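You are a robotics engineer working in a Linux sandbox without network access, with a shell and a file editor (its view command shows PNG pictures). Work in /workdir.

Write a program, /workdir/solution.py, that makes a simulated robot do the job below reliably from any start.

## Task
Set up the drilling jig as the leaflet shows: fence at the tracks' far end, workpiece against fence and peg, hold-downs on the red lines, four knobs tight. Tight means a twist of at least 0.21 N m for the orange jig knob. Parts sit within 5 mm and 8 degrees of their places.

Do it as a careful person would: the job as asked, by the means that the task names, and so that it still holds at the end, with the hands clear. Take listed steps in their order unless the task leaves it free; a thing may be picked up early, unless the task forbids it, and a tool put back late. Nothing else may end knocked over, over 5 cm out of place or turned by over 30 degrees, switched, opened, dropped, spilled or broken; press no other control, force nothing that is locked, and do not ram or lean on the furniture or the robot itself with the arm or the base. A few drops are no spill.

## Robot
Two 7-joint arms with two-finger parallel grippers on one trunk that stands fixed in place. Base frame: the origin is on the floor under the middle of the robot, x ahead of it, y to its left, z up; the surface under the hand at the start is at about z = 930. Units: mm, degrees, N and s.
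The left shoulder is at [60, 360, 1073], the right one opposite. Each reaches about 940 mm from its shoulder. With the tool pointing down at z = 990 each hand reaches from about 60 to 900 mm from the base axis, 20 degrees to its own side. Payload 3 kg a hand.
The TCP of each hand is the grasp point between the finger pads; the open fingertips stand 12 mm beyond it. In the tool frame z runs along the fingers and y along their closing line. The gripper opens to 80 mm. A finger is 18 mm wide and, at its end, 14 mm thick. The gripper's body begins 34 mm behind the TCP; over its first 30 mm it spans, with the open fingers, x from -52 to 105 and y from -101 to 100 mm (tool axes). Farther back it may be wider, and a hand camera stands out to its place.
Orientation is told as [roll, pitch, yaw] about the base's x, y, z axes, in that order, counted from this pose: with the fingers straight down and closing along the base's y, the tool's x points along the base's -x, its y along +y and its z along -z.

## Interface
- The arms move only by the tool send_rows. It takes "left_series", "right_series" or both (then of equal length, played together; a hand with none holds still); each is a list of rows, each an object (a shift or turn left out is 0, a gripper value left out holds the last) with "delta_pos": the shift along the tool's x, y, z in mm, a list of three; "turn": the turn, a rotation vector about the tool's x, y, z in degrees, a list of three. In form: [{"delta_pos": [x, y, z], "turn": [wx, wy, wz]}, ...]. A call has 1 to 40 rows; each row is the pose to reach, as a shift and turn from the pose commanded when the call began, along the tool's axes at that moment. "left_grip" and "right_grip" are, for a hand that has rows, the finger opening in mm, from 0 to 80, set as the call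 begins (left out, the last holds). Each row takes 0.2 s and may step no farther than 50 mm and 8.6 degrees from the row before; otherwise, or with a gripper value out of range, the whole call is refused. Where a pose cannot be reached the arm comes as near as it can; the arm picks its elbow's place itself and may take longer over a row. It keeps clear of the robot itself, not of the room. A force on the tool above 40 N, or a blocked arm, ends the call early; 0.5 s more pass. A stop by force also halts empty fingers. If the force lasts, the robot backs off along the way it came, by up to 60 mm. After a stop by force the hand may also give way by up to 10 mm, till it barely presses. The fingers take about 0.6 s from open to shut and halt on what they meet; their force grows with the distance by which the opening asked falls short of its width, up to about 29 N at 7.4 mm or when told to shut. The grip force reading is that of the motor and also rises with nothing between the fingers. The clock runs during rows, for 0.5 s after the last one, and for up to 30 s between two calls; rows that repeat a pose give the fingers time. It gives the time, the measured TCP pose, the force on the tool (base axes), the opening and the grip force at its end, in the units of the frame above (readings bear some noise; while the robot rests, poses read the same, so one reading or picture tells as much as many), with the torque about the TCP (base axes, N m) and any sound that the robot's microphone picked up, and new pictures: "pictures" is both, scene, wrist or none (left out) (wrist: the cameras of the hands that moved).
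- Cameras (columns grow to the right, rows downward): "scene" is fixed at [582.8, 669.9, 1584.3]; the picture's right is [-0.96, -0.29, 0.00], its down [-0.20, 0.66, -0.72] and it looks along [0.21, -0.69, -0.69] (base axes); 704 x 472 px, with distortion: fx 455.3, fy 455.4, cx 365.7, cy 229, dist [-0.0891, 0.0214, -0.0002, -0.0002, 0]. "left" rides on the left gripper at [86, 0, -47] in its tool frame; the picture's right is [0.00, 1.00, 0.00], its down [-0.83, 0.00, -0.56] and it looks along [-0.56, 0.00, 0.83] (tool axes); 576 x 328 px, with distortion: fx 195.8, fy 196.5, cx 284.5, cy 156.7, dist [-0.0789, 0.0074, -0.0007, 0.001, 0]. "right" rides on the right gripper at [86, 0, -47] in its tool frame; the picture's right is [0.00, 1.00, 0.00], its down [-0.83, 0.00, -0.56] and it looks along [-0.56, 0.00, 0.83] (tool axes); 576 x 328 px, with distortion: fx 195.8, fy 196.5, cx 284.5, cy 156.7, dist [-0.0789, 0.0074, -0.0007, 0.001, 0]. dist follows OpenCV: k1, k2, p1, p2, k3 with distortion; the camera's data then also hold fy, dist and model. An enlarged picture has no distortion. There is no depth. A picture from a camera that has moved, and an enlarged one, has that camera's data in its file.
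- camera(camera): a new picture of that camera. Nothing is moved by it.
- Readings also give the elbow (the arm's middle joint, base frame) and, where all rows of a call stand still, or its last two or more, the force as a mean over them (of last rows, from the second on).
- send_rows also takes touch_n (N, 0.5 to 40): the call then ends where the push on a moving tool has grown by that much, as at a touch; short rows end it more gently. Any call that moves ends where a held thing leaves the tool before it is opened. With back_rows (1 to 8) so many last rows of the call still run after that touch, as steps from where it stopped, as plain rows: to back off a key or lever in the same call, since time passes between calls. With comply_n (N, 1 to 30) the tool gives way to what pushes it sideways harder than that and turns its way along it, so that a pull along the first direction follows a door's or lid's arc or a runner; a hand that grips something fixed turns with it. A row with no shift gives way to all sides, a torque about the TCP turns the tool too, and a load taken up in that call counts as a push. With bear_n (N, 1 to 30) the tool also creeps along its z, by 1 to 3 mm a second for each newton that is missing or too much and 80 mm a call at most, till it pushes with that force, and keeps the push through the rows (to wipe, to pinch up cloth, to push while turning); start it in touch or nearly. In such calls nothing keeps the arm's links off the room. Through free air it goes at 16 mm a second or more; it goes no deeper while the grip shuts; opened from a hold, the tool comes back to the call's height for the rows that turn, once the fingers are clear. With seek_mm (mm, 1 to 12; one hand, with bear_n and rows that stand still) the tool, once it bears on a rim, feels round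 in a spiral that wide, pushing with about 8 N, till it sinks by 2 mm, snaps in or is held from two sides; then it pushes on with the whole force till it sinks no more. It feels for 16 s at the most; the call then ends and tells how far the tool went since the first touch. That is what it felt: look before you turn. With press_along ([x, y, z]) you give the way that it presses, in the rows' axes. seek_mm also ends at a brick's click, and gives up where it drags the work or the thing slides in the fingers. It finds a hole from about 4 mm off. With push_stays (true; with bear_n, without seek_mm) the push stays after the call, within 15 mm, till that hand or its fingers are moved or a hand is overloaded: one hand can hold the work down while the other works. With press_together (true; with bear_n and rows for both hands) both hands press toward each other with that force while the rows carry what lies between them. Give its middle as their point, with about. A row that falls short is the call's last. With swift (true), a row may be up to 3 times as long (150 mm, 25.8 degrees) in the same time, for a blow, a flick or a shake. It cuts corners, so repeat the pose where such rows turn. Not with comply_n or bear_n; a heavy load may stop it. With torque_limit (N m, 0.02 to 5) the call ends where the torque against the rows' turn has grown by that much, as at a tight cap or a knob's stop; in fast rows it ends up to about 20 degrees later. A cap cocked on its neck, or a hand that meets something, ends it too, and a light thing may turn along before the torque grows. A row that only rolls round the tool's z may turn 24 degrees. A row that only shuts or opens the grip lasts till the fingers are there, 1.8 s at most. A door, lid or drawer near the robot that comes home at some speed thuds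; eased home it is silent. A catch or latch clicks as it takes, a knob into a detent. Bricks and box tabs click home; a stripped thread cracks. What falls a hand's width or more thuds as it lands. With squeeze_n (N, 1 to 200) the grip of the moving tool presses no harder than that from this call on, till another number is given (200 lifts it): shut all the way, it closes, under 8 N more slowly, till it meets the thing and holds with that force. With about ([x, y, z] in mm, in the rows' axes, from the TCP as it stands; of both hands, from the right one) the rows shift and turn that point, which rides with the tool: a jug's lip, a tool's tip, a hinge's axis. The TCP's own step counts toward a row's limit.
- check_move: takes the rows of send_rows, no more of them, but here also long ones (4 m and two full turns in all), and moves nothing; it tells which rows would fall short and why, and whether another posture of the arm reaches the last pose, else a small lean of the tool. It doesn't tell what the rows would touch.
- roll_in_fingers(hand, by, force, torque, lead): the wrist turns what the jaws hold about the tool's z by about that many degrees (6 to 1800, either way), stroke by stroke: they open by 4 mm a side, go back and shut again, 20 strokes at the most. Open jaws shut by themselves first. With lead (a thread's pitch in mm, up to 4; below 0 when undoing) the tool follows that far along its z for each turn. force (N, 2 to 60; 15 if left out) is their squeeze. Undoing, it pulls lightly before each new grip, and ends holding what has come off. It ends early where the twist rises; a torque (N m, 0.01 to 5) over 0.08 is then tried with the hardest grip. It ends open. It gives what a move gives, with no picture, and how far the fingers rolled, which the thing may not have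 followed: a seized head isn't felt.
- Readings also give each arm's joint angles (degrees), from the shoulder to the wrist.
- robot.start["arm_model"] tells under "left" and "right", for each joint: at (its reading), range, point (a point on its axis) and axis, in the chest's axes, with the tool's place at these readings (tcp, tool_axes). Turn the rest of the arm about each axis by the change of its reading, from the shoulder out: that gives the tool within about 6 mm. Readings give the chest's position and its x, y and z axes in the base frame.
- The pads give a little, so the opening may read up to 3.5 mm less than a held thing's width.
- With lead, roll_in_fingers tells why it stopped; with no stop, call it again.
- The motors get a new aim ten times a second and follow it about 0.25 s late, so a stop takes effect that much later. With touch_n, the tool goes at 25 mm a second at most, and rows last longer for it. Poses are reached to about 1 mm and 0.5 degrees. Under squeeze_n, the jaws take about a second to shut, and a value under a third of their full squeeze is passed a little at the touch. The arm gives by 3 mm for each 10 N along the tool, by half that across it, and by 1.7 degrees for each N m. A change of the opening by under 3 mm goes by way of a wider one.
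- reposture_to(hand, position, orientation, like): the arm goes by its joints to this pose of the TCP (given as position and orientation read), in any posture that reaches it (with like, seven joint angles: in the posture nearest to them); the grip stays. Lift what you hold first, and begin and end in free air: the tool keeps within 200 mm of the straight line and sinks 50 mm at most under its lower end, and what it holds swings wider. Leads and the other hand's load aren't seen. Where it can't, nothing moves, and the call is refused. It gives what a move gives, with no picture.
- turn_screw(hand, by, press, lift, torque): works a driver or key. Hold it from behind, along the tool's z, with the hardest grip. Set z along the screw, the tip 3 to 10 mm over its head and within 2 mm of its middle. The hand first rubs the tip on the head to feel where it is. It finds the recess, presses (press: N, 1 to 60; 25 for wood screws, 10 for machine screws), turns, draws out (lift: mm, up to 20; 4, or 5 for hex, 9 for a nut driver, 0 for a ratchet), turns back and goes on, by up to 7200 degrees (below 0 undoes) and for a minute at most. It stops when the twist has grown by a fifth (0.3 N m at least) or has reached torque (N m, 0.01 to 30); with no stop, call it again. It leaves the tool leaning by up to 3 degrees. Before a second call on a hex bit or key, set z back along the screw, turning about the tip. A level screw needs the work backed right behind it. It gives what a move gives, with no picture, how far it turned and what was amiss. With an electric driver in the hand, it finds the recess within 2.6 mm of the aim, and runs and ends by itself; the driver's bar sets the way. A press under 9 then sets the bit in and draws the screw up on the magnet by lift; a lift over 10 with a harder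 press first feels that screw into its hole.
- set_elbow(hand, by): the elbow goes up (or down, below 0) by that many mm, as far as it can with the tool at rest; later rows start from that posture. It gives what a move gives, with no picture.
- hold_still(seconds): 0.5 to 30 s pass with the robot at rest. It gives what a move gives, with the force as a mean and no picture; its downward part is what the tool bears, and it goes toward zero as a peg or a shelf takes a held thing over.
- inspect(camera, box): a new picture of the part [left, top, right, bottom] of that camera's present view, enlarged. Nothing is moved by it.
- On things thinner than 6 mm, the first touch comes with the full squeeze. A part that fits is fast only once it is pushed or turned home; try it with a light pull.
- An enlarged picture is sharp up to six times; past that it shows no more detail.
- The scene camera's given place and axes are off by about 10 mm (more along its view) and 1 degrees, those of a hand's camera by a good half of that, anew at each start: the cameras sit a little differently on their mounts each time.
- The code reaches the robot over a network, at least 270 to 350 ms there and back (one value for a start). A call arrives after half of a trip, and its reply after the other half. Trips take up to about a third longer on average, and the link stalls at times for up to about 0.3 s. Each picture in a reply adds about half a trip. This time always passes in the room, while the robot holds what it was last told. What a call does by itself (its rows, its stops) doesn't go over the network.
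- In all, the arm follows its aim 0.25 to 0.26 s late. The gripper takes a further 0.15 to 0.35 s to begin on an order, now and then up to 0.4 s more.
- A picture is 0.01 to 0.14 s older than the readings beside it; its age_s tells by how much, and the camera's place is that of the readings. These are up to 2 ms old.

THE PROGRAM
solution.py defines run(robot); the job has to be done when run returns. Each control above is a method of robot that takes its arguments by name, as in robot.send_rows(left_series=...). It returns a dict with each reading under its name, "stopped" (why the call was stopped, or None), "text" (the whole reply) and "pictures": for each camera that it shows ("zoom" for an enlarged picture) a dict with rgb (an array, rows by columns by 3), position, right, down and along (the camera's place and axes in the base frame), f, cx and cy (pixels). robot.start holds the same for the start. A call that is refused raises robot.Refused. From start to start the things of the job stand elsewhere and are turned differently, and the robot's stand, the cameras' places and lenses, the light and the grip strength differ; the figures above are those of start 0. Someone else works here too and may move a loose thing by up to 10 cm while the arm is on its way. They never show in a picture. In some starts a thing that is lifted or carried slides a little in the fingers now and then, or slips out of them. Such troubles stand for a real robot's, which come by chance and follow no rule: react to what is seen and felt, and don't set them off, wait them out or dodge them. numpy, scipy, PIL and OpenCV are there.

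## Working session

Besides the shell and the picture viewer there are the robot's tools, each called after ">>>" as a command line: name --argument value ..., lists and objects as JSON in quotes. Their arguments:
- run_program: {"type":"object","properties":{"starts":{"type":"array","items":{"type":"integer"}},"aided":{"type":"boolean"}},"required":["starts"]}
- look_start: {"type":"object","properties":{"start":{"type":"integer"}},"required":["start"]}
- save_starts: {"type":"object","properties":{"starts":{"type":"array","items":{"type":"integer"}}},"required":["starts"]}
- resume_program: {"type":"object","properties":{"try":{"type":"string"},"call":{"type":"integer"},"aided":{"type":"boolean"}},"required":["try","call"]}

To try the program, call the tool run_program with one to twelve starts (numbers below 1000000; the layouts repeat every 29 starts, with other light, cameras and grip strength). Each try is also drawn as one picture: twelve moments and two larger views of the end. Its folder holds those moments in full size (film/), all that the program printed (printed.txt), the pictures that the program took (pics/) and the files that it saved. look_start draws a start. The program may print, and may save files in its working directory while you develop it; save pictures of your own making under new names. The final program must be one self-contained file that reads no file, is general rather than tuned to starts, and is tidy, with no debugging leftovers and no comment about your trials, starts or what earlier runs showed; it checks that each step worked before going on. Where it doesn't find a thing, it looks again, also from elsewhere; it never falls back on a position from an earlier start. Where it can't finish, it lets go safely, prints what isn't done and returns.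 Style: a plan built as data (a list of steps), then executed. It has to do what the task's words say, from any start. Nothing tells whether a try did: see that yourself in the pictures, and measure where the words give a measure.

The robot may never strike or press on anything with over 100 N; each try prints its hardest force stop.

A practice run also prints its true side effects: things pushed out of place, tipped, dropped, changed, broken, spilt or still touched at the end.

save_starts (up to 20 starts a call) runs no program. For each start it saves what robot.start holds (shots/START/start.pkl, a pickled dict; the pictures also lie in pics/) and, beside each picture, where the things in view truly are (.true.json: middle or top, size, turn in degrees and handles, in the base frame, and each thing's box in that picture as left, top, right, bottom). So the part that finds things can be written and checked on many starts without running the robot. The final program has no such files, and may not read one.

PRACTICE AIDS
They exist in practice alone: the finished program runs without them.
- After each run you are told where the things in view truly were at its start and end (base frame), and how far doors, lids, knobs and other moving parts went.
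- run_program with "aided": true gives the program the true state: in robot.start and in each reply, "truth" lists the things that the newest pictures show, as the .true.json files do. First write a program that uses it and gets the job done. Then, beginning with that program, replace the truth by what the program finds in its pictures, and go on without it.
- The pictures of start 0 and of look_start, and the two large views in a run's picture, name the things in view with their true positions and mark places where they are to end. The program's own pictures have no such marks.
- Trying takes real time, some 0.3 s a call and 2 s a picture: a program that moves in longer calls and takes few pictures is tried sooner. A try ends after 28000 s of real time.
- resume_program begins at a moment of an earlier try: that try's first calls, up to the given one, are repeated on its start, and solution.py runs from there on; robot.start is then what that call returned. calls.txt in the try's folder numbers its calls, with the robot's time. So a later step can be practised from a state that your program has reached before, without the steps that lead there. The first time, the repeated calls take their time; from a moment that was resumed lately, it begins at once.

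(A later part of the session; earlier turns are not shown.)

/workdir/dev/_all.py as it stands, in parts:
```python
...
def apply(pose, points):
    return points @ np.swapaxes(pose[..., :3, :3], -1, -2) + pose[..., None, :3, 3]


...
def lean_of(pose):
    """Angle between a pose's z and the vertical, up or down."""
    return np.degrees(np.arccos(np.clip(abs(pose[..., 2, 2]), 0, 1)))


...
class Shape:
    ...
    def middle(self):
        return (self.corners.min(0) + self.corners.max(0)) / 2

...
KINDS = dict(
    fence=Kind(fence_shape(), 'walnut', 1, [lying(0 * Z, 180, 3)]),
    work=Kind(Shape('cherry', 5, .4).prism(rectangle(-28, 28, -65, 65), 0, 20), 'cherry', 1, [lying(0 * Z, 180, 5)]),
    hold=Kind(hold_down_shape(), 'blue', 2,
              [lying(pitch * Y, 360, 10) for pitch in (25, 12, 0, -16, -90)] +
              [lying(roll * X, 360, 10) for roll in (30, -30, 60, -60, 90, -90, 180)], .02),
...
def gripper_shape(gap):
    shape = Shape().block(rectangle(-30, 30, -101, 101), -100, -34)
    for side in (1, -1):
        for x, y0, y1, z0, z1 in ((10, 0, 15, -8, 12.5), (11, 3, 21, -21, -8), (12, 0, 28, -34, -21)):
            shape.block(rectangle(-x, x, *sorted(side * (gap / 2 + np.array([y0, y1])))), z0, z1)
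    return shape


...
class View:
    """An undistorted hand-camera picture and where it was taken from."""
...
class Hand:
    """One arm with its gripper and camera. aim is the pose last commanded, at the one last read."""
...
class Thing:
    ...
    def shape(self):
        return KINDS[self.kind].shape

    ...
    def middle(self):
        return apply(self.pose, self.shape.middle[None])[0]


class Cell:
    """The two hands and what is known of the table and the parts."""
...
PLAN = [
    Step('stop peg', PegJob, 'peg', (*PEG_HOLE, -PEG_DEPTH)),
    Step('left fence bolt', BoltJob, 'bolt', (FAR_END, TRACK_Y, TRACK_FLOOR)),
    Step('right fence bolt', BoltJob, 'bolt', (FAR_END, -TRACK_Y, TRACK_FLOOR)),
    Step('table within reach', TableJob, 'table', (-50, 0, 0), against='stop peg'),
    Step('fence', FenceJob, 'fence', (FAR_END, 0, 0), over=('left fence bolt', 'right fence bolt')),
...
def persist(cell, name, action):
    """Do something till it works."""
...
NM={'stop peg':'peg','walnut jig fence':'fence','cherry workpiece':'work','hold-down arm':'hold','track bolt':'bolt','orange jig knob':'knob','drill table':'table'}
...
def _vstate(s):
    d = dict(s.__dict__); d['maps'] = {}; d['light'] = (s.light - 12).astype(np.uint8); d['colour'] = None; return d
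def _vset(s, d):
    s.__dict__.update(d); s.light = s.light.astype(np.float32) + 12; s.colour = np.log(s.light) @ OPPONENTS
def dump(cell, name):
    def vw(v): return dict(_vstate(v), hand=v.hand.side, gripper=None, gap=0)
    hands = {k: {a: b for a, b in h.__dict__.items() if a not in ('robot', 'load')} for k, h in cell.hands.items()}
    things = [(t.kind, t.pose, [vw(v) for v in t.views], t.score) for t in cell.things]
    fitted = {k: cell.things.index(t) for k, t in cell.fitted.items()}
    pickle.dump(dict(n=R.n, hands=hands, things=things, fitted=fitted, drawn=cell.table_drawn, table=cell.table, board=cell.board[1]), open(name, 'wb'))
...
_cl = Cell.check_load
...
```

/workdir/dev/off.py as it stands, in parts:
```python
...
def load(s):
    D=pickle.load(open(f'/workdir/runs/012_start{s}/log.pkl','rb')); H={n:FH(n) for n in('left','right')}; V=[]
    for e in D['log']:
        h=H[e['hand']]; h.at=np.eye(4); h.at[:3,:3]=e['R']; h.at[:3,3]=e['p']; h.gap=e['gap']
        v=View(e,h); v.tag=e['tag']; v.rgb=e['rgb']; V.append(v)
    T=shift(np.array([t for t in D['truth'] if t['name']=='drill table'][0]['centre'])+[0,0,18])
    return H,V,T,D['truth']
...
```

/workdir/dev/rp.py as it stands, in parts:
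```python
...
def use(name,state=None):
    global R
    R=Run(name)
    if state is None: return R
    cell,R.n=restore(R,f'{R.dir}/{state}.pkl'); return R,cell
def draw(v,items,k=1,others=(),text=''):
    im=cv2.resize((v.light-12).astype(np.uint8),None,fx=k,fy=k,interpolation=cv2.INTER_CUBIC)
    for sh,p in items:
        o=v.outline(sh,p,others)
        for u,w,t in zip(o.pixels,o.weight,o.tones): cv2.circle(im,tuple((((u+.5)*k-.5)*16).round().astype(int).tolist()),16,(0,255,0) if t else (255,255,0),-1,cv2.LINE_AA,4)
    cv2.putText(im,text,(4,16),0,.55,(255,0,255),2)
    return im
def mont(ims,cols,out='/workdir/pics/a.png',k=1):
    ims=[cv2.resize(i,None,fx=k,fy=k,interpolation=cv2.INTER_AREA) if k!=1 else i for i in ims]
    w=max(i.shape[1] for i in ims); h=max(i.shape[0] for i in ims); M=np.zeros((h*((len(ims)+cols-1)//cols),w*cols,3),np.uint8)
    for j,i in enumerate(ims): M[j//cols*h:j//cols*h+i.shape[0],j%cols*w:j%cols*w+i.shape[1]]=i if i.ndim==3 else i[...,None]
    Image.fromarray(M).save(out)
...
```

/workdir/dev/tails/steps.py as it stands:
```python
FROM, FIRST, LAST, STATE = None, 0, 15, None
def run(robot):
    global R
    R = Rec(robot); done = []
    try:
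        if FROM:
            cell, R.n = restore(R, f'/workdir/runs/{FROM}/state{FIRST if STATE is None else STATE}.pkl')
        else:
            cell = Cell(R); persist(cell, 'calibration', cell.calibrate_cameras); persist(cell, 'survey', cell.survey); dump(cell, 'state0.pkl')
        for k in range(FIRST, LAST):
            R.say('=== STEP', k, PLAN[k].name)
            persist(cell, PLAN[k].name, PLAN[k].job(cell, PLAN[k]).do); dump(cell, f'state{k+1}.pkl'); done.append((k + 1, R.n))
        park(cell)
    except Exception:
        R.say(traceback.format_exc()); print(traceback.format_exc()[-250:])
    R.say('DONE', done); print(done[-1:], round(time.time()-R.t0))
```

```bash
cd /workdir; cat dev/hooks.py dev/steps.py dev/rp.py dev/sm.sh dev/lg.sh dev/build.py dev/t14.py; nproc; free -g; df -h /workdir; ls runs | tail -30
```

```text
# ---- DEV HOOKS
import pickle, time, traceback, copy, os
np.set_printoptions(precision=2, suppress=True, linewidth=200)
NM={'stop peg':'peg','walnut jig fence':'fence','cherry workpiece':'work','hold-down arm':'hold','track bolt':'bolt','orange jig knob':'knob','drill table':'table'}
LIMIT = 2400
class Rec:
    """Records the calls."""
    def __init__(s, robot, n=0):
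        s.robot, s.start, s.Refused, s.n, s.clock, s.truth = robot, robot.start, robot.Refused, n, 0, []
        s.f = open('replies.pkl', 'wb'); pickle.dump(('start', {}, robot.start), s.f); s.log = open('log.txt', 'w'); s.t0=time.time()
    def say(s, *a):
        print(f'[{s.n} {s.clock:.0f}s]', *a, file=s.log, flush=True)
    def __getattr__(s, name):
        if name.startswith('__'): raise AttributeError(name)
        def call(**k):
            if s.clock > LIMIT: raise RuntimeError('dev time limit')
            try: r = getattr(s.robot, name)(**k)
            except s.Refused as e:
                s.say('REFUSED', name, e); pickle.dump((name, k, str(e)), s.f); s.n += 1; raise
            s.n += 1; s.clock = r.get('clock', s.clock); s.last = r
            if 'truth' in r: s.truth = r['truth']['things'] if isinstance(r['truth'], dict) else r['truth']
            q = dict(r); q['pictures'] = {c: {**p, 'rgb': None} for c, p in r.get('pictures', {}).items()}
            pickle.dump((name, k, q), s.f); s.f.flush()
            if name == 'send_rows':
                h = 'left' if 'left_series' in k else 'right'
                o = {a: b for a, b in k.items() if 'series' not in a}
                s.say(' ', h[0], len(k[h + '_series']), o or '', r[h + '_position'], r[h + '_orientation'], 'F', r[h + '_force'], 'M', r[h + '_moment'], 'g', r[h + '_finger_gap'], 'q', [round(v) for v in r[h+'_joint angles']], (r['stopped'] or '').replace('the force on the tool changed by as much as was asked','TOUCH').split('; the commanded')[0][:170], r.get('sound', ''))
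            elif name in ('set_elbow', 'reposture_to'): s.say('  ', name, k['hand'], r[k['hand']+'_position'], r[k['hand']+'_elbow'], [round(v) for v in r[k['hand']+'_joint angles']], r['stopped'], r['text'][:100].replace(chr(10),' '))
            elif name == 'check_move' and 'fall short' in r['text']: s.say('  check', r['text'][:200])
            return r
        return call
R = None
def err(kind, pose):
    c = apply(pose, KINDS[kind].shape.middle[None])[0] if kind != 'table' else place_of(pose) - 18 * Z
    t = [t for t in R.truth if NM.get(t['name']) == kind]
    out = f'{c.round(1)} yaw {heading(pose[:,0]):.1f} tilt {np.degrees(np.arccos(np.clip(pose[2,2],-1,1))):.1f}'
    if t:
        t = min(t, key=lambda t: np.linalg.norm(c - t['centre'])); out += f" ERR {(c - t['centre']).round(1)} true yaw {t['yaw']} tilt {t['tilt']}"
    return out
def hook(owner, name, after):
    f = getattr(owner, name) if owner else globals()[name]
    def g(*a, **k):
        r = f(*a, **k); after(r, *a, **k); return r
    if owner: setattr(owner, name, g)
    else: globals()[name] = g
_vi = View.__init__
def _view_init(s, picture, hand):
    _vi(s, picture, hand); s.n = R.n if R else 0
View.__init__ = _view_init
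def _vstate(s):
    d = dict(s.__dict__); d['maps'] = {}; d['light'] = (s.light - 12).astype(np.uint8); d['colour'] = None; return d
def _vset(s, d):
    s.__dict__.update(d); s.light = s.light.astype(np.float32) + 12; s.colour = np.log(s.light) @ OPPONENTS
def dump(cell, name):
    def vw(v): return dict(_vstate(v), hand=v.hand.side, gripper=None, gap=0)
    hands = {k: {a: b for a, b in h.__dict__.items() if a not in ('robot', 'load')} for k, h in cell.hands.items()}
    things = [(t.kind, t.pose, [vw(v) for v in t.views], t.score) for t in cell.things]
    fitted = {k: cell.things.index(t) for k, t in cell.fitted.items()}
    pickle.dump(dict(n=R.n, hands=hands, things=things, fitted=fitted, drawn=cell.table_drawn, table=cell.table, board=cell.board[1]), open(name, 'wb'))
def restore(robot, name):
    D = pickle.load(open(name, 'rb')); cell = Cell.__new__(Cell); cell.hands = {}
    for k, d in D['hands'].items():
        h = cell.hands[k] = Hand.__new__(Hand); h.__dict__.update(d); h.robot = robot; h.load = None
    def vw(d):
        v = View.__new__(View); _vset(v, d); v.hand = cell.hands[d['hand']]; v.gripper = gripper_shape(80); return v
    cell.things = [Thing(k, p, [vw(v) for v in vs], s) for k, p, vs, s in D['things']]
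    cell.fitted = {k: cell.things[i] for k, i in D['fitted'].items()}
    cell.last_lost = None; cell.refusal = robot.Refused; cell.calibrated = True; cell.table_drawn = D.get('drawn', False); cell.table = D['board']; cell.anchor_board(); cell.table = D['table']
    return cell, D['n']
hook(None, 'locate', lambda r, kind, views, *a: R and R.say('locate', kind, [v.n for v in views], f'{r[1]:.2f}', r[0] is not None and err(kind, r[0])))
hook(Cell, 'find_table', lambda r, c: R.say('table', err('table', c.table)))
hook(Cell, 'feel_table', lambda r, c, h: R.say('felt', r))
hook(None, 'calibrate', lambda r, *a: R.say('calibrate', err('table', r[0]), np.array(r[1])))
hook(Cell, 'refit_table', lambda r, c, v: R.say('refit', v.n, err('table', c.table)))
hook(Cell, 'relocate', lambda r, c, t, *a, **k: R.say('relocate', r, t.kind, f'{t.score:.2f}', err(t.kind, t.pose)))
hook(Cell, 'measure', lambda r, c, t, *a: R.say('measure', r, t.kind, t.views and t.views[0].n, f'{t.score:.2f}', err(t.kind, t.pose), 'rel', place_of(inverse(c.table) @ t.pose)))
_cl = Cell.check_load
def _check_load(c, h):
    before = h.held; R.say('load before', h.load.kind, err(h.load.kind, h.at @ before)); r = _cl(c, h)
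    R.say('load', h.load.kind, np.array(r), 'slid', difference(before, h.held), err(h.load.kind, h.at @ h.held)); return r
Cell.check_load = _check_load
hook(Cell, 'confirm', lambda r, c, t, h: R.say('confirm', t.kind, err(t.kind, t.pose)))
_pick = pick
def pick(cell, thing, m):
    R.say('PICK', thing.kind, m.hand.name, f'cost {m.cost:.1f} lean {lean_of(m.start@m.grip):.0f}>{lean_of(m.goal@m.grip):.0f} final {m.final} tcp', place_of(m.grip)); _pick(cell, thing, m)
hook(None, 'lower', lambda r, *a: R.say('lower left', round(r, 2)))
hook(None, 'release', lambda r, *a: R.say('released'))
_push = push
def push(cell, thing, point, way, travel, *a):
    R.say('PUSH', thing.kind, way, round(travel, 1)); return _push(cell, thing, point, way, travel, *a)
hook(Hand, 'feel_twist', lambda r, h: R.say('twist', r))
hook(KnobJob, 'best_stroke', lambda r, j: R.say('STROKE', r[0].name, r[2], 'lean', round(lean_of(r[1]))))
_ti = Trouble.__init__
def _tinit(s, *a):
    _ti(s, *a); R and R.say('TROUBLE', *a)
Trouble.__init__ = _tinit
"""Offline access to a recorded run."""
import sys,glob,pickle,os,numpy as np
from PIL import Image
src=''.join(open(f).read() for f in sorted(glob.glob('/workdir/src/[a-z]_*.py')))+open('/workdir/dev/hooks.py').read()
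open('/workdir/dev/_all.py','w').write(src)
exec(compile(src,'/workdir/dev/_all.py','exec'))
class Run:
    class Refused(Exception): pass
    def __init__(s,name):
        s.dir=f'/workdir/runs/{name}'; f=open(s.dir+'/replies.pkl','rb'); s.calls=[]
        while True:
            try: s.calls.append(pickle.load(f))
            except EOFError: break
        s.start=s.calls[0][2]; s.n0=s.start.get('n0',0); z=sorted(glob.glob(s.dir+'/pics/*_zoom.png'),key=lambda f:int(os.path.basename(f).split('_')[0]))
        ins=[i for i,c in enumerate(s.calls) if c[0]=='inspect' and not isinstance(c[2],str)]
        s.files=dict(zip(ins,z)) if not s.n0 else dict(zip(ins[::-1],z[::-1])); s.n=s.n0; s.clock=0; s.truth=[]; s.quiet=False
    def reply(s,n):
        i=n-s.n0; name,k,r=s.calls[i]
        if i in s.files: r=dict(r,pictures=dict(zoom=dict(r['pictures']['zoom'],rgb=np.array(Image.open(s.files[i]).convert('RGB')))))
        return name,k,r
    def rgb(s,n): return s.reply(n)[2]['pictures']['zoom']['rgb']
    def truth_at(s,n):
        for i in range(n-s.n0,-1,-1):
            r=s.calls[i][2]
            if isinstance(r,dict) and 'truth' in r: return r['truth']['things'] if isinstance(r['truth'],dict) else r['truth']
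        return []
    def view(s,n,cell):
        name,k,r=s.reply(n); h=[h for h in cell.hands.values() if h.name==k['camera']][0]
        for i in range(n-s.n0,-1,-1):
            if isinstance(s.calls[i][2],dict) and h.name+'_position' in s.calls[i][2]: h.read(s.calls[i][2]); break
        v=View(r['pictures']['zoom'],h); v.n=n; v.rgb=r['pictures']['zoom']['rgb']; v.box=k['box']; s.truth=s.truth_at(n); return v
    def say(s,*a):
        if not s.quiet: print(f'[{s.n}]',*a)
    def __getattr__(s,name):
        if name.startswith('__'): raise AttributeError(name)
        def call(**k):
            s.n+=1; nm,kk,r=s.reply(s.n); assert nm==name,(s.n,nm,name)
            if isinstance(r,str): raise s.Refused(r)
            s.truth=s.truth_at(s.n); return r
        return call
def use(name,state=None):
    global R
    R=Run(name)
    if state is None: return R
    cell,R.n=restore(R,f'{R.dir}/{state}.pkl'); return R,cell
def draw(v,items,k=1,others=(),text=''):
    im=cv2.resize((v.light-12).astype(np.uint8),None,fx=k,fy=k,interpolation=cv2.INTER_CUBIC)
    for sh,p in items:
        o=v.outline(sh,p,others)
        for u,w,t in zip(o.pixels,o.weight,o.tones): cv2.circle(im,tuple((((u+.5)*k-.5)*16).round().astype(int).tolist()),16,(0,255,0) if t else (255,255,0),-1,cv2.LINE_AA,4)
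    cv2.putText(im,text,(4,16),0,.55,(255,0,255),2)
    return im
def mont(ims,cols,out='/workdir/pics/a.png',k=1):
    ims=[cv2.resize(i,None,fx=k,fy=k,interpolation=cv2.INTER_AREA) if k!=1 else i for i in ims]
    w=max(i.shape[1] for i in ims); h=max(i.shape[0] for i in ims); M=np.zeros((h*((len(ims)+cols-1)//cols),w*cols,3),np.uint8)
    for j,i in enumerate(ims): M[j//cols*h:j//cols*h+i.shape[0],j%cols*w:j%cols*w+i.shape[1]]=i if i.ndim==3 else i[...,None]
    Image.fromarray(M).save(out)
if __name__=='__main__':
    r=Run(sys.argv[1]); ims=[]
    for n in sys.argv[3:]:
        im=r.rgb(int(n)).copy(); cv2.putText(im,n,(4,16),0,.6,(255,0,255),2); ims.append(im)
    mont(ims,int(sys.argv[2]),k=1 if int(sys.argv[2])<3 else .8)
#!/bin/bash
# summary of runs: step times and troubles
for r in "$@"; do for d in /workdir/runs/${r}*; do echo "== $(basename $d)"; grep -aE "STEP|TROUBLE|REFUSED|Error|DONE" $d/log.txt | sed -E 's/\[([0-9]+) ([0-9]+)s\] === STEP ([0-9]+).*/S\3@\1:\2/; s/ DONE.*/ END/; s/TROUBLE/!/; s/\(left hand\)|\(right hand\)//; s/; the commanded.*//; s/\(the readings.*//' | cut -c1-130 | tr '\n' ' '; echo; done; done
#!/bin/bash
# lg.sh RUN 'from pattern' [lines] [width]
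sed -n "/$2/,\$p" /workdir/runs/$1/log.txt | sed 's/ M \[[^]]*\]//; s/ q \[[^]]*\]//; s/left_grip/g/; s/right_grip/g/; s/ (left hand)//; s/ (right hand)//; s/ true yaw / ty /' | grep -v "^\[[0-9]* [0-9]*s\]   [lr] 1  \[" | cut -c1-${4:-190} | head -${3:-60}
import sys,glob
s=''.join(open(f).read() for f in sorted(glob.glob('/workdir/src/[a-z]_*.py')))
if len(sys.argv)>1:
    s+=open('/workdir/dev/hooks.py').read()+'\n'+open(f'/workdir/dev/tails/{sys.argv[1]}.py').read()
    for kv in sys.argv[2:]: s+='\n'+kv+'\n'
compile(s,'solution.py','exec'); open('/workdir/solution.py','w').write(s); print(len(s.splitlines()),'lines')
"""plan offline: all steps with ideal placement"""
import rp,sys,time
from rp import *
def desc(m,cell):
    return f"{m.hand.name[0]}{m.cost:.0f} L{lean_of(m.start@m.grip):.0f}>{lean_of(m.goal@m.grip):.0f}"+('' if m.final else f" stage(T{np.degrees(np.arccos(np.clip(m.goal[2,2],-1,1))):.0f})")
def fake_push(cell, thing, point, way, travel, to_stop=False, twists=(0,90,180,270)):
    r=pusher(cell,thing,point,way,travel,twists)
    o.append(f'push({travel:.0f} h{heading(way):.0f} '+(f'{r[0].name[0]} L{lean_of(r[1]):.0f})' if r else 'NOROOM)'))
    if r: thing.pose=shift(travel*way)@thing.pose
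    return bool(r)
rp.push=fake_push
Cell.relocate=lambda *a,**k:True; Cell.measure=lambda *a,**k:True
for n in sys.argv[1:]:
    r,cell=use(n,'state0'); r.quiet=True; out=[]; t0=time.time()
    for step in PLAN:
        job=step.job(cell,step); o=[]
        if step.kind=='table':
            if job.is_needed():
                peg=cell.fitted['stop peg']; off=(apply(cell.board[1], np.array([(*PEG_HOLE, 0)]) + step.place)[0]-place_of(peg.pose))*(1,1,0); goal=shift(off)@peg.pose
                strains = np.array([[hand.strain(goal @ handling('peg').tools) for hand in cell.hands.values()]])
                m=moves(cell,peg,lambda g:([goal],strains),0); out.append('table: '+(desc(m[0],cell) if m else 'FAIL'))
                cell.move_table(shift(off)@turn(4*Z*-np.sign(off[0]),place_of(peg.pose))@cell.table)
            continue
        try:
            thing,m=job.choose()
            for k in range(6):
                o.append(desc(m,cell)); thing.pose=m.goal
                if m.final: break
                m=moves(cell,thing,job.seats,3)[0]
            job.adopt(thing)
            if step.kind=='bolt': thing.pose=cell.table@shift(-90,*step.place[1:])
            if step.kind=='knob': thing.pose=shift(6.3*Z)@thing.pose; h,t,s=job.best_stroke(); o.append(f'turn {h.name[0]}{s} L{lean_of(t):.0f}')
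            else: job.finish()
        except (Trouble,IndexError) as e:
            o.append('FAIL '+str(e)); thing=cell.fitted.get(step.name) or (cell.loose(step.kind) or [Thing(step.kind,None,[],1)])[0]
        thing.pose=job.target; cell.fitted[step.name]=thing
        out.append(step.kind+': '+', '.join(o))
    print(n,round(time.time()-t0),' | '.join(out),flush=True)
2
               total        used        free      shared  buff/cache   available
Mem:               3           0           3           0           0           3
Swap:              0           0           0
Filesystem      Size  Used Avail Use% Mounted on
/dev/vda        252G  2.6G   79G   4% /
012_start15
012_start19
012_start23
012_start25
012_start27
012_start8
013_start0
013_start13
013_start4
014_start0
014_start11
014_start12
014_start14
014_start2
014_start3
014_start5
014_start6
014_start7
014_start9
015_start2
015_start3
016_start2
017_start2
017_start3
018_start5
019_start2
020_start2
020_start3
020_start5
020_start9cat: dev/steps.py: No such file or directory
```

```bash
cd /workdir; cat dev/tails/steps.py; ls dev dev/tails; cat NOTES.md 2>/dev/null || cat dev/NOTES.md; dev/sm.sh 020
```

```text
FROM, FIRST, LAST, STATE = None, 0, 15, None
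def run(robot):
    global R
    R = Rec(robot); done = []
    try:
        if FROM:
            cell, R.n = restore(R, f'/workdir/runs/{FROM}/state{FIRST if STATE is None else STATE}.pkl')
        else:
            cell = Cell(R); persist(cell, 'calibration', cell.calibrate_cameras); persist(cell, 'survey', cell.survey); dump(cell, 'state0.pkl')
        for k in range(FIRST, LAST):
            R.say('=== STEP', k, PLAN[k].name)
            persist(cell, PLAN[k].name, PLAN[k].job(cell, PLAN[k]).do); dump(cell, f'state{k+1}.pkl'); done.append((k + 1, R.n))
        park(cell)
    except Exception:
        R.say(traceback.format_exc()); print(traceback.format_exc()[-250:])
    R.say('DONE', done); print(done[-1:], round(time.time()-R.t0))
dev:
_all.py
build.py
cal0.npy
cal0.py
cal1.py
cal2.py
cal3.py
fing.py
gather.py
hooks.py
lg.sh
lib0.py
mont.py
mounts.pkl
mounts_fix.pkl
off.py
res_bolt.pkl
res_fence.pkl
res_hold.pkl
res_knob.pkl
res_peg.pkl
res_work.pkl
rp.py
sm.sh
t1.py
t10.py
t11.py
t12.py
t13.py
t14.py
t15.py
t16.py
t17.py
t2.py
t3.py
t4.py
t5.py
t6.py
t7.py
t8.py
t9.py
tails
tri.py
truth.py

dev/tails:
drag1.py
knob1.py
knob2.py
steps.py
survey.py
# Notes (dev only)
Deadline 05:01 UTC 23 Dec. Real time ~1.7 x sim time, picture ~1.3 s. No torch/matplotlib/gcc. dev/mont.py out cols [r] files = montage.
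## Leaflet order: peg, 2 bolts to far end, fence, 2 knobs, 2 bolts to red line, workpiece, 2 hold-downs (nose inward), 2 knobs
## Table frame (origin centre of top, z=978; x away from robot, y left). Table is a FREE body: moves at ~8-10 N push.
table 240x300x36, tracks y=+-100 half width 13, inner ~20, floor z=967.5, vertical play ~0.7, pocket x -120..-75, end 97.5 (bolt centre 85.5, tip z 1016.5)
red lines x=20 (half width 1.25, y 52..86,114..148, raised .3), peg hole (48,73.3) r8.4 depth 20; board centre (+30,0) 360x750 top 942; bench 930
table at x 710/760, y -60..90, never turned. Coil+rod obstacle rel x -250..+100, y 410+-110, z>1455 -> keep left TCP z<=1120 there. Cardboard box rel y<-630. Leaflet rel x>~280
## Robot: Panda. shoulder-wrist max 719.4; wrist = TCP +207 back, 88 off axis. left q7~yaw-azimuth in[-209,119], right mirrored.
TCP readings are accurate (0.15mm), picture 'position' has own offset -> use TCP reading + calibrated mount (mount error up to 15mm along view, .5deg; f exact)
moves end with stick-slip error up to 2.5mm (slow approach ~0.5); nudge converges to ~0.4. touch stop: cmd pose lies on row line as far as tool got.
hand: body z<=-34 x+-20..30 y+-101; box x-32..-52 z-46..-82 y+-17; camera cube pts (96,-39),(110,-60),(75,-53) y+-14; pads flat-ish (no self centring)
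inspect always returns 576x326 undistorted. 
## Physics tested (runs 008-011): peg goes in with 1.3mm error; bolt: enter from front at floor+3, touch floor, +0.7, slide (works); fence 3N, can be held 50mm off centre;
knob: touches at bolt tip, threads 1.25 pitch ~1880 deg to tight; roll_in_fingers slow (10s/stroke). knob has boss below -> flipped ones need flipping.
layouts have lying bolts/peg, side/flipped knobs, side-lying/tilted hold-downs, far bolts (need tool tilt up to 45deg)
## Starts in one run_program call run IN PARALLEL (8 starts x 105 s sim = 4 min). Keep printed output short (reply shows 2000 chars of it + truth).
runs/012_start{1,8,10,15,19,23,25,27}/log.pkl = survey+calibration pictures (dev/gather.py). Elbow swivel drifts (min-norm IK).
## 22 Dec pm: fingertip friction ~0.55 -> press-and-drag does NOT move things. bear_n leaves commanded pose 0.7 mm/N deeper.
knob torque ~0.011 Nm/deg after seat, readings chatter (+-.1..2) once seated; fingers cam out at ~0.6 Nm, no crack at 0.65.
== 020_start2
S0@69:116 S1@90:160 S2@126:250 S3@162:340 S4@162:340 S5@191:397 S6@275:578 S7@351:770 S8@351:770 S9@386:839 S10@419:924 S11@471:1018 [498 1039s] ! no hand gets at it [535 1105s] ! no hand gets at it S12@582:1234 S13@606:1288 S14@695:1473 [795 1692s] END 
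== 020_start3
S0@74:122 S1@96:170 S2@131:244 S3@169:326 S4@169:326 S5@198:382 [355 690s] ! the right hand did not get there: out of reach [356 693s] ! the right hand did not get there: out of reach [357 695s] ! the right hand did not get there: out of reach [359 701s] ! the right hand did not get there: out of reach [365 710s] ! it is not where it was put [367 720s] ! the right hand did not get there: out of reach [368 726s] ! the right hand did not get there: out of reach [370 735s] ! the right hand did not get there: out of reach [371 741s] ! the right hand did not get there: out of reach [371 741s] ! right fence knob failed 8 times [371 741s] END 
== 020_start5
S0@72:117 [160 241s] ! the peg does not go down into its place [245 371s] ! the peg does not go down into its place [342 516s] ! the peg does not go down into its place [436 648s] ! the peg does not go down into its place [542 796s] ! the peg does not go down into its place [631 914s] ! the peg does not go down into its place S1@664:982 S2@699:1070 S3@737:1162 S4@821:1277 [925 1413s] ! the fence does not go down into its place S5@960:1484 S6@1084:1735 S7@1180:1965 S8@1243:2079 S9@1276:2147 S10@1312:2226 [1316 2234s] ! there is no work that can be taken [1320 2244s] ! there is no work that can be taken [1330 2271s] ! there is no work that can be taken [1334 2281s] ! there is no work that can be taken [1344 2309s] ! there is no work that can be taken [1348 2318s] ! there is no work that can be taken [1358 2346s] ! there is no work that can be taken [1362 2355s] ! there is no work that can be taken [1362 2355s] ! workpiece failed 8 times [1362 2355s] END 
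== 020_start9
S0@73:119 S1@96:168 S2@130:244 S3@167:332 S4@167:332 S5@233:451 S6@327:644 S7@445:905 S8@445:905 S9@480:975 S10@523:1077 S11@566:1161 S12@610:1258 S13@637:1316 S14@732:1508 [834 1730s] END 
```

```bash
cd /workdir; cat /tmp/loads.txt | cut -c1-200 | head -90
```

```text
2 81 peg t0.2 T1 [-0.1 0.5 1.4] [0.57 0.7 ] [-0.01 -0.03 -0. -0.04 0.02 -0. ] [-0.1 0.5 1.4]
2 104 bolt t0.4 T0 [-0. -0.1 -1. ] [0.7 0.81] [ 0. -0.05 0. -0.07 -0. 0.16] [-0.1 -0.1 0. ]
2 138 bolt t0.1 T0 [ 0.5 0.2 -0.3] [0.69 0.81] [-0.13 0.23 -0. 0.33 0.19 -0.1 ] [ 0.5 0.1 -0.3]
2 180 fence t0.5 T1 [-0.3 0.5 0.4] [0.34 0.52] [ 0.01 1.73 0.55 0.17 -0. -0. ] [-0.3 -2.2 1. ]
2 204 knob t0.2 T0 [ 0.2 -0.3 -0.3] [0.51 0.78] [ 0.61 -0.14 0.33 -0.14 -0.26 0. ] [-0.1 0.2 -0. ]
2 288 knob t0.1 T2 [-0. 0.1 2.5] [0.17 0.78] [-1.02 0.67 -1.44 0.08 0. -0. ] [-0.4 -1.1 1. ]
2 366 bolt t0.3 T0 [-0.2 0.2 -0.9] [0.66 0.69] [-0.1 0.06 0. 0.08 0.15 0.24] [ 0.8 -0.9 -0.9]
2 397 bolt t0.1 T0 [-0.1 0.4 -0.2] [0.58 0.7 ] [-0.11 -0.18 0. -0.26 0.15 -0.12] [-0.1 -0.7 -0.2]
2 432 work t0.1 T0 [-0.3 -0.8 -0.1] [0.68 0.83] [-0. 0.05 0. 0.17 0. 0. ] [-0.3 -0.8 -0.1]
2 572 hold t0.2 T2 [0.1 0.4 0.3] [0.68 0.74] [-0.05 0. 0.01 -0. 0.09 -0.06] [0.1 0.4 0.3]
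2 595 hold t0.2 T1 [-0.3 0.6 0.9] [0.75 0.8 ] [-0.07 0.01 -0.06 0. 0.15 0.01] [0.6 0.6 0.8]
2 618 knob t0.1 T0 [-0.5 -0.1 -0. ] [0.77 0.79] [ 0.03 0.02 0. 0.06 -0.11 0. ] [-0.5 -0.1 -0. ]
2 711 knob t0.3 T0 [-0.4 0.1 0.5] [0.56 0.82] [-0.72 0.56 0.84 0.42 0.67 0. ] [-0.5 -0.7 1.3]
3 86 peg t0.3 T0 [-0.5 -0.3 -1.1] [0.59 0.87] [ 0.77 -0.7 0.36 -0.51 -1.15 0. ] [-0.5 -0.9 -0.7]
3 109 bolt t0.7 T0 [-0.7 1.3 2.1] [0.46 0.8 ] [ 0.12 -0.59 -2.08 0.73 0.33 0.26] [-0.4 0.4 0.1]
3 142 bolt t0.3 T1 [-0.1 0.6 -0.9] [0.65 0.76] [-0. 0.13 0. 0.19 0. 0.07] [-0.1 0.6 0.1]
3 148 bolt t0.4 T1 [ 0.2 0.5 -0. ] [0.62 0.75] [-0. 0.07 0. 0.11 0. -0.22] [ 0.2 0.5 -1. ]
3 187 fence t0.4 T1 [-0.4 -0.4 -0.2] [0.51 0.7 ] [-0.41 0.43 0.82 0.01 -0.03 0.13] [-0.8 0. 0.6]
3 212 knob t0.4 T1 [ 0.1 -0.9 0.2] [0.34 0.57] [-0.41 -0.34 -1.72 -2.68 4.49 0. ] [ 0.3 -0.4 -1.5]
3 220 knob t0.2 T5 [ 0.5 0.2 -1.3] [0.61 0.65] [-0. -0. -0. -0.01 0.01 -0. ] [ 0.5 0.2 -1.3]
3 228 knob t0.3 T5 [ 0.2 -0.2 -1.7] [0.59 0.65] [-0. -0. -0. -0. 0.01 -0. ] [-0.8 0.8 -1.7]
3 236 knob t0.3 T5 [ 0.4 -0.3 -1.5] [0.57 0.65] [-0.01 -0.01 -0. -0.02 0.04 -0. ] [ 0.4 -0.3 -1.5]
3 242 knob t0.4 T5 [ 0.7 -0.3 -1.2] [0.55 0.64] [-0.02 -0.01 -0.01 -0.03 0.05 -0. ] [ 0.6 -0.3 -1.2]
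5 84 peg t0.2 T1 [-0.5 -0.2 -0.1] [0.63 0.74] [-1.27 1.81 1.52 6.98 3.96 -0.01] [ 0.2 -0.8 1.2]
5 91 peg t0.0 T8 [-0.1 -0.7 1.6] [0.73 0.75] [-0. -0. -0. -0. -0. -0.01] [-0.1 -0.7 1.6]
5 96 peg t0.3 T8 [ 0.4 -0.8 2.2] [0.73 0.76] [ 0. -0.01 0. -0.01 -0.01 -0.01] [ 0.4 -0.8 2.2]
5 103 peg t0.3 T8 [ 0.1 -0.4 2.3] [0.72 0.75] [-0. -0. -0. -0. -0. -0.01] [ 0.1 -0.4 2.3]
5 110 peg t0.1 T8 [-0.5 -0.5 2.1] [0.75 0.77] [-0.01 0.01 -0. 0.02 0.01 -0.01] [-0.5 -0.5 2.1]
5 117 peg t0.1 T8 [ 0.3 -0.4 1.8] [0.72 0.76] [-0.01 0. -0. 0.01 0.01 -0.01] [ 0.3 -0.4 1.8]
5 122 peg t0.2 T8 [ 0.1 -0.8 2.1] [0.73 0.75] [-0.01 0. -0. 0.01 0.01 -0.01] [ 0.1 -0.8 2.1]
5 129 peg t0.3 T8 [ 0.2 -0. 1.4] [0.74 0.77] [-0.01 0. -0. 0.01 0.01 -0.01] [ 0.2 -0. 1.4]
5 134 peg t0.1 T10 [ 0.2 -0.8 1.4] [0.61 0.75] [ 0.05 -0.11 0.01 -0.15 -0.09 -0.01] [ 0.3 -0.8 1.4]
5 141 peg t0.3 T9 [0.1 0.1 2. ] [0.64 0.76] [ 0.07 -0.13 0.02 -0.19 -0.11 -0.01] [0.1 0.1 2. ]
5 148 peg t0.1 T9 [ 0.3 -0.1 1.8] [0.66 0.74] [ 0.07 -0.13 0.02 -0.19 -0.11 -0.01] [ 0.3 -0.2 1.8]
5 155 peg t0.1 T9 [ 0.4 -0.4 1.5] [0.68 0.78] [ 0.07 -0.13 0.02 -0.19 -0.11 -0.01] [ 0.4 -0.4 1.5]
5 178 peg t0.3 T1 [-1. 0.5 0.9] [0.56 0.74] [-0.21 1.91 1.55 8.54 -0.09 -0.01] [ 0.1 -0.5 2.2]
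5 185 peg t0.2 T9 [ 0.4 -0.5 2.3] [0.74 0.76] [-0. -0. -0. -0. 0. -0.01] [ 0.4 -0.5 2.3]
5 191 peg t0.5 T9 [ 0.2 -0.2 1.3] [0.74 0.75] [-0. 0.02 -0. 0.03 0. -0.01] [ 0.2 -0.2 2.3]
5 195 peg t0.4 T7 [ 0.8 -0.7 2. ] [0.67 0.75] [-0.01 0.07 -0.01 0.11 0. -0.02] [ 0.8 -0.7 2. ]
5 200 peg t0.4 T6 [ 0.1 -1.4 1.6] [0.64 0.77] [-0.01 0.06 -0.01 0.09 0. -0.02] [ 0. -1.4 1.6]
5 206 peg t0.4 T7 [ 0.1 -1. 2.2] [0.63 0.78] [-0.22 0.95 -0.25 2.37 0.07 -0. ] [ 1. -0.2 1.9]
5 211 peg t0.2 T9 [-0.2 -0.5 2. ] [0.8 0.78] [ 0. 0. -0. 0.01 -0. 0. ] [ 0.8 -0.4 2. ]
5 216 peg t0.1 T9 [ 0. -0.5 2. ] [0.8 0.78] [ 0. -0. 0. -0. -0. 0.] [ 0. -0.5 2. ]
5 220 peg t0.3 T9 [ 0.4 -1. 1.8] [0.78 0.78] [-0. -0. 0. -0.01 0. -0. ] [ 0.4 -1. 1.8]
5 227 peg t0.1 T9 [ 0.6 -0.3 1.8] [0.77 0.78] [ 0. -0.01 0. -0.01 -0. 0. ] [ 0.6 -0.3 1.8]
5 231 peg t0.2 T9 [ 0. -0.4 1.8] [0.8 0.81] [ 0. 0. -0. 0. -0. 0.] [ 0. -1.4 1.8]
5 238 peg t0.1 T9 [ 0.7 -0.9 1.6] [0.79 0.79] [ 0. -0.01 0. -0.02 -0. 0. ] [ 0.7 -0.9 1.6]
5 266 peg t0.1 T1 [ 0. -0. -0.3] [0.61 0.74] [-0.19 2.58 1.71 9.04 -0.11 -0.01] [ 0.7 -0.7 1.1]
5 273 peg t0.0 T9 [ 0.5 -1. 1.4] [0.74 0.75] [-0. 0.01 -0. 0.02 0. -0. ] [ 0.5 -1. 1.4]
5 279 peg t0.1 T9 [-0. -0.8 1.9] [0.72 0.74] [-0. 0. -0. 0.01 0. -0.01] [-0. -0.8 1.9]
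5 284 peg t0.0 T9 [ 0.8 -0.2 1.4] [0.63 0.72] [-0.01 0.04 -0. 0.06 0. -0.02] [ 0.8 -0.2 2.4]
5 291 peg t0.2 T9 [ 0.9 -0.5 2.1] [0.66 0.74] [-0.01 0.03 -0. 0.05 0. -0.02] [-0.1 -0.5 1.1]
5 297 peg t0.2 T9 [ 0.7 -0.4 1.5] [0.68 0.75] [-0.01 0.02 -0. 0.03 0. -0.02] [ 0.7 -0.4 1.5]
5 304 peg t0.3 T9 [ 0.3 -1. 1.7] [0.69 0.74] [-0.01 0.02 -0. 0.03 0. -0.02] [ 0.3 -1. 1.7]
5 311 peg t0.3 T9 [ 0.5 -0.8 2.2] [0.72 0.74] [-0.01 0.01 -0. 0.02 0. -0.01] [ 0.5 -0.8 2.2]
5 315 peg t0.3 T9 [ 0.2 -0.1 2. ] [0.68 0.74] [-0.01 0. -0. 0.01 0. -0.01] [ 0.1 -0.1 2. ]
5 322 peg t0.2 T9 [ 0.2 -0.3 1.7] [0.68 0.73] [-0.01 0. -0. 0.01 0. -0.01] [ 0.2 -0.3 1.7]
5 328 peg t0.2 T10 [-0. -0.6 2. ] [0.7 0.74] [-0.01 -0.01 0. -0.01 0. -0.01] [-0. -0.6 2. ]
5 335 peg t0.2 T10 [ 0.2 -0.3 1.4] [0.71 0.74] [-0.01 -0.02 0. -0.02 0. -0.01] [ 0.2 -0.3 1.4]
5 359 peg t0.2 T1 [-0.1 0.5 0.4] [0.63 0.71] [-0.09 2.48 1.64 8.53 -0.13 -0.01] [ 0.5 -1. 1.8]
5 366 peg t0.2 T9 [ 0.1 -0.6 1.6] [0.73 0.75] [-0. -0.02 0. -0.02 0. -0.01] [ 0.1 -0.6 1.6]
5 373 peg t0.1 T9 [-0.1 -0.3 1.9] [0.71 0.74] [-0.01 -0.03 0. -0.04 0. -0.01] [-0.1 -0.3 1.9]
5 378 peg t0.1 T7 [ 0.9 -1.1 1.3] [0.66 0.77] [-0.01 0.07 -0.01 0.1 0. -0.02] [ 0.8 -0.1 2.3]
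5 384 peg t0.2 T7 [ 0.6 -0.6 1.8] [0.66 0.76] [-0.01 0.07 -0.01 0.1 0. -0.02] [ 0.6 -0.6 1.8]
5 389 peg t0.1 T7 [ 0.1 -0.1 1.8] [0.65 0.74] [-0.01 0.06 -0.01 0.08 0. -0.02] [ 0. -0.1 1.8]
5 396 peg t0.2 T8 [ 0.5 -0.5 1.5] [0.66 0.77] [-0.01 0.06 -0.01 0.09 0. -0.02] [ 0.5 -0.5 1.5]
5 403 peg t0.2 T8 [-0.4 -0.8 2.3] [0.68 0.76] [-0.01 0.07 -0.01 0.11 0. -0.02] [-0.4 -0.8 2.3]
5 409 peg t0.2 T8 [0.5 0.2 1.8] [0.67 0.75] [-0.01 0.03 -0. 0.05 0. -0.02] [0.5 0.2 1.8]
5 416 peg t0.1 T8 [ 0.2 -0. 1.4] [0.69 0.76] [-0.01 0.03 -0. 0.05 0. -0.01] [ 0.1 -0. 1.4]
5 423 peg t0.1 T8 [ 0.1 -0.9 2. ] [0.68 0.75] [-0.01 0.02 -0. 0.04 0. -0.01] [ 0.1 -0.9 2. ]
5 430 peg t0.6 T9 [ 0.5 -0.4 1.8] [0.69 0.76] [-0.01 0.02 -0. 0.03 0. -0.01] [ 0.5 -0.4 1.8]
5 459 peg t0.2 T1 [-0.3 0.2 0.3] [0.63 0.78] [-0.14 2.29 1.63 8.13 -0.01 -0. ] [ 0.4 -1.4 1.7]
5 466 peg t0.3 T8 [-0.3 -0.3 2. ] [0.76 0.76] [-0. 0.01 -0. 0.02 0. -0. ] [-0.3 -0.3 2. ]
5 473 peg t0.1 T8 [ 0.1 -0.6 2.4] [0.75 0.76] [-0. -0.02 0. -0.02 0. -0. ] [ 0.1 -0.6 2.4]
5 480 peg t0.1 T8 [ 0.6 -0.5 1.9] [0.73 0.75] [-0. 0.01 -0. 0.01 0. -0.01] [ 0.6 -0.5 1.9]
5 487 peg t0.1 T8 [-0.2 -0.3 1.2] [0.73 0.77] [-0.01 -0.02 0. -0.03 0. -0.01] [-0.2 -0.4 2.2]
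5 494 peg t0.1 T8 [-0.5 -0.4 2.3] [0.74 0.76] [-0.01 -0.01 0. -0.01 0. -0.01] [-0.5 -0.4 2.3]
5 501 peg t0.3 T8 [-0.4 0.2 2.3] [0.74 0.77] [-0.01 -0. 0. -0. 0. -0.01] [-0.4 0.2 2.3]
5 508 peg t0.1 T8 [ 0.1 -0.2 2. ] [0.74 0.77] [-0.01 0. -0. 0.01 0. -0.01] [ 0.1 -0.2 2. ]
5 515 peg t0.1 T8 [ 0.1 -0.6 2.1] [0.74 0.76] [-0.01 0.01 -0. 0.01 0. -0.01] [ 0.1 -0.6 2.1]
5 522 peg t0.0 T8 [-0.3 0. 2. ] [0.73 0.72] [-0.01 0.01 -0. 0.02 0. -0.01] [-0.3 0. 2. ]
5 528 peg t0.5 T8 [-0.4 -1. 2.2] [0.73 0.74] [-0.01 0.01 -0. 0.02 0. -0.01] [-0.5 -1. 2.2]
5 535 peg t0.4 T8 [-0.2 -0.3 2.1] [0.73 0.74] [-0.01 0.01 -0. 0.02 0. -0.01] [-0.2 -0.3 2.1]
5 559 peg t0.4 T1 [ 0.1 -0.5 0.8] [0.58 0.77] [-0.26 2.27 1.55 9.1 -0.05 -0.01] [ 0.1 -0.4 1.1]
5 566 peg t0.4 T9 [ 0.2 -0.8 2. ] [0.74 0.78] [-0. 0. -0. 0. 0. -0.01] [ 0.2 -0.8 2. ]
5 573 peg t0.3 T9 [-0. -0.9 1.6] [0.75 0.78] [-0.01 0. -0. 0. 0. -0.01] [-0. -0.9 1.6]
5 578 peg t0.4 T9 [ 0.5 -0.5 2.3] [0.73 0.76] [-0.01 -0. 0. -0. 0. -0.01] [ 0.5 -0.5 1.3]
5 585 peg t0.3 T9 [ 0.3 -0.3 2.2] [0.73 0.76] [-0.01 -0.01 0. -0.01 0. -0.01] [ 0.3 -0.3 2.2]
5 590 peg t0.2 T9 [ 0. -0.2 1.1] [0.73 0.76] [-0.01 0. -0. 0. 0. -0.01] [ 0. -0.2 2.1]
5 594 peg t0.5 T9 [-0.2 -0.4 1.9] [0.74 0.78] [-0.01 0.01 -0. 0.02 0. -0.01] [-0.2 -0.4 1.9]
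```

```bash
cd /workdir/dev; cat > t18.py <<'EOF'
"""replay runs and collect check_load cases"""
import rp,sys,time,pickle
from rp import *
cases=[]
for name in sys.argv[2:]:
    r,cell=use(name,'state0'); r.quiet=True
    base={}
    op=rp.pick
    def pk(cell,thing,m,op=rp._pick):
        op(cell,thing,m); base[m.hand.name]=m.hand.held.copy(); base['k']=0
    rp.pick=pk
    def cl(c,h):
        look=h.look; got=[]
        h.look=lambda *a: (got.append(look(*a)),got[-1])[1]
        res=rp._cl(c,h); del h.look
        v=got[0]; cen=apply(h.at@h.held,h.load.shape.middle[None])[0]
        t=[t for t in r.truth if NM.get(t['name'])==h.load.kind]; t=min(t,key=lambda t:np.linalg.norm(cen-t['centre'])) if t else None
        base['k']+=1
        if base['k']<=3:
            cases.append(dict(run=name,n=r.n,kind=h.load.kind,held=base[h.name],at=h.at,mount=h.mount,cast=h.cast,gap=h.gap,view=dict(rp._vstate(v),hand=None,gripper=None),truth=t,k=base['k'],others=[(t.kind,t.pose) for t in c.things if t is not h.load],table=c.table))
        return res
    Cell.check_load=cl
    try:
        for step in PLAN: persist(cell,step.name,step.job(cell,step).do)
    except Exception as e: print(name,'stop',r.n,repr(e)[:100])
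    print(name,len(cases),flush=True)
pickle.dump(cases,open(sys.argv[1],'wb'))
EOF
(python3 t18.py loads_a.pkl 020_start2 020_start5 | tail -5) & (python3 t18.py loads_b.pkl 020_start3 020_start9 | tail -5); wait
```

```text
stop peg: the peg does not go down into its place
stop peg: the left hand did not get there: out of reach
stop peg: the left hand did not get there: out of reach
020_start5 stop 167 AssertionError((167, 'inspect', 'send_rows'))
020_start5 16
right fence knob: the right hand did not get there: out of reach
right fence knob: the right hand did not get there: out of reach
020_start3 stop 361 AssertionError((361, 'inspect', 'send_rows'))
020_start3 8
020_start9 26
```

```bash
cd /workdir/dev; cat > ld.py <<'EOF'
import rp,pickle,glob
from rp import *
class H: pass
def cases(pattern='loads_*.pkl'):
    out=[]
    for f in sorted(glob.glob('/workdir/dev/'+pattern)):
        for c in pickle.load(open(f,'rb')):
            h=Hand.__new__(Hand); h.at,h.mount,h.cast,h.gap,h.held=c['at'],c['mount'],c['cast'],c['gap'],c['held']
            v=View.__new__(View); rp._vset(v,c['view']); v.hand=h; v.gripper=gripper_shape(h.gap); h.load=Thing(c['kind'],None,[],1); h.look=lambda *a,v=v:v
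            c['v'],c['h']=v,h; out.append(c)
    return out
def e(c,pose):
    t=c['truth']; cen=apply(pose,KINDS[c['kind']].shape.middle[None])[0]
    return f"{(cen-t['centre']).round(1)} T{np.degrees(np.arccos(np.clip(pose[2,2],-1,1))):.1f}/{t['tilt']}"
EOF
cat > t19.py <<'EOF'
from ld import *
import sys
C=cases(); ims=[]
for i,c in enumerate(C): print(i,c['run'],c['n'],c['kind'],c['k'],e(c,c['at']@c['held']),'lean',round(lean_of(c['at'])))
for i in map(int,sys.argv[1:]):
    c=C[i]; ims.append(draw(c['v'],[(KINDS[c['kind']].shape,c['at']@c['held'])],1.3,text=str(i)))
mont(ims,2)
EOF
python3 t19.py 13 3 4 20
```

```text
0 020_start2 82 peg 1 [-0.1  0.5  1.4] T0.2/1 lean 10
1 020_start2 105 bolt 1 [-0.  -0.1  0. ] T0.4/0 lean 0
2 020_start2 139 bolt 1 [ 0.5  0.2 -0.3] T0.1/0 lean 0
3 020_start2 181 fence 1 [-0.3 -0.5  0.4] T0.5/0 lean 20
4 020_start2 205 knob 1 [ 0.2 -0.3 -0.3] T0.2/0 lean 0
5 020_start2 289 knob 1 [-0.   0.1  2.5] T0.1/2 lean 30
6 020_start2 367 bolt 1 [ 0.8 -0.8 -0.9] T0.3/0 lean 0
7 020_start2 398 bolt 1 [-0.1 -0.6 -0.2] T0.1/0 lean 10
8 020_start2 433 work 1 [-0.3 -0.8 -0.1] T0.1/0 lean 0
9 020_start2 573 hold 1 [0.1 0.4 0.3] T0.2/2 lean 0
10 020_start2 596 hold 1 [0.7 0.6 0.9] T0.2/1 lean 10
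11 020_start2 619 knob 1 [-0.5 -0.1 -0. ] T0.1/0 lean 0
12 020_start2 712 knob 1 [-0.4  0.1  0.5] T0.3/0 lean 10
13 020_start5 85 peg 1 [-0.5 -0.2 -0.1] T0.2/1 lean 10
14 020_start5 92 peg 2 [-0.7 -0.1  0.2] T8.0/8 lean 18
15 020_start5 97 peg 3 [-0.2 -0.3  0.8] T7.9/8 lean 18
16 020_start3 87 peg 1 [-0.5 -0.3 -1.1] T0.3/0 lean 0
17 020_start3 110 bolt 1 [-0.7  1.3  2.1] T0.7/0 lean 1
18 020_start3 143 bolt 1 [-0.1  0.6  0.1] T0.3/1 lean 0
19 020_start3 149 bolt 2 [ 0.2  0.4 -1. ] T0.5/1 lean 0
20 020_start3 188 fence 1 [-0.4 -0.4 -0.2] T0.4/0 lean 10
21 020_start3 213 knob 1 [ 0.1 -0.9  0.2] T0.4/1 lean 20
22 020_start3 221 knob 2 [-0.1  0.5  0.4] T5.2/5 lean 25
23 020_start3 229 knob 3 [-1.4  1.   0. ] T5.2/5 lean 25
24 020_start9 86 peg 1 [-0.3 -0.5  0.2] T0.1/1 lean 0
25 020_start9 108 bolt 1 [-0.6 -0.8 -1.4] T0.2/0 lean 0
26 020_start9 143 bolt 1 [ 0.5 -0.7 -1.3] T0.3/0 lean 0
27 020_start9 189 fence 1 [-0.5  0.7 -0.2] T0.3/0 lean 0
28 020_start9 209 fence 1 [ 0.4  0.1 -0.5] T0.3/0 lean 19
29 020_start9 216 fence 2 [ 0.   0.  -2.1] T0.1/3 lean 20
30 020_start9 223 fence 3 [-0.4 -0.3 -1.5] T0.3/3 lean 20
31 020_start9 247 knob 1 [-0.2  0.2  0.6] T0.2/0 lean 10
32 020_start9 342 knob 1 [-0.5  0.1  0.5] T0.1/0 lean 0
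33 020_start9 358 knob 1 [-0.2 -0.1 -0.5] T0.1/0 lean 10
34 020_start9 459 bolt 1 [-0.1 -0.5 -0.6] T0.5/0 lean 1
35 020_start9 494 bolt 1 [-0.1 -0.6 -1. ] T0.4/1 lean 10
36 020_start9 540 work 1 [-0.3 -0.4 -0.5] T0.3/0 lean 0
37 020_start9 580 hold 1 [ 0.4  0.5 -0.2] T16.3/16 lean 7
38 020_start9 599 hold 1 [-0.6 -1.3 -0. ] T0.2/2 lean 10
39 020_start9 627 hold 1 [ 0.4 -0.1  0.6] T0.2/0 lean 10
40 020_start9 652 knob 1 [ 0.  -0.3  0.3] T0.2/0 lean 0
41 020_start9 751 knob 1 [-0.  -0.7 -0.1] T0.1/0 lean 20
```

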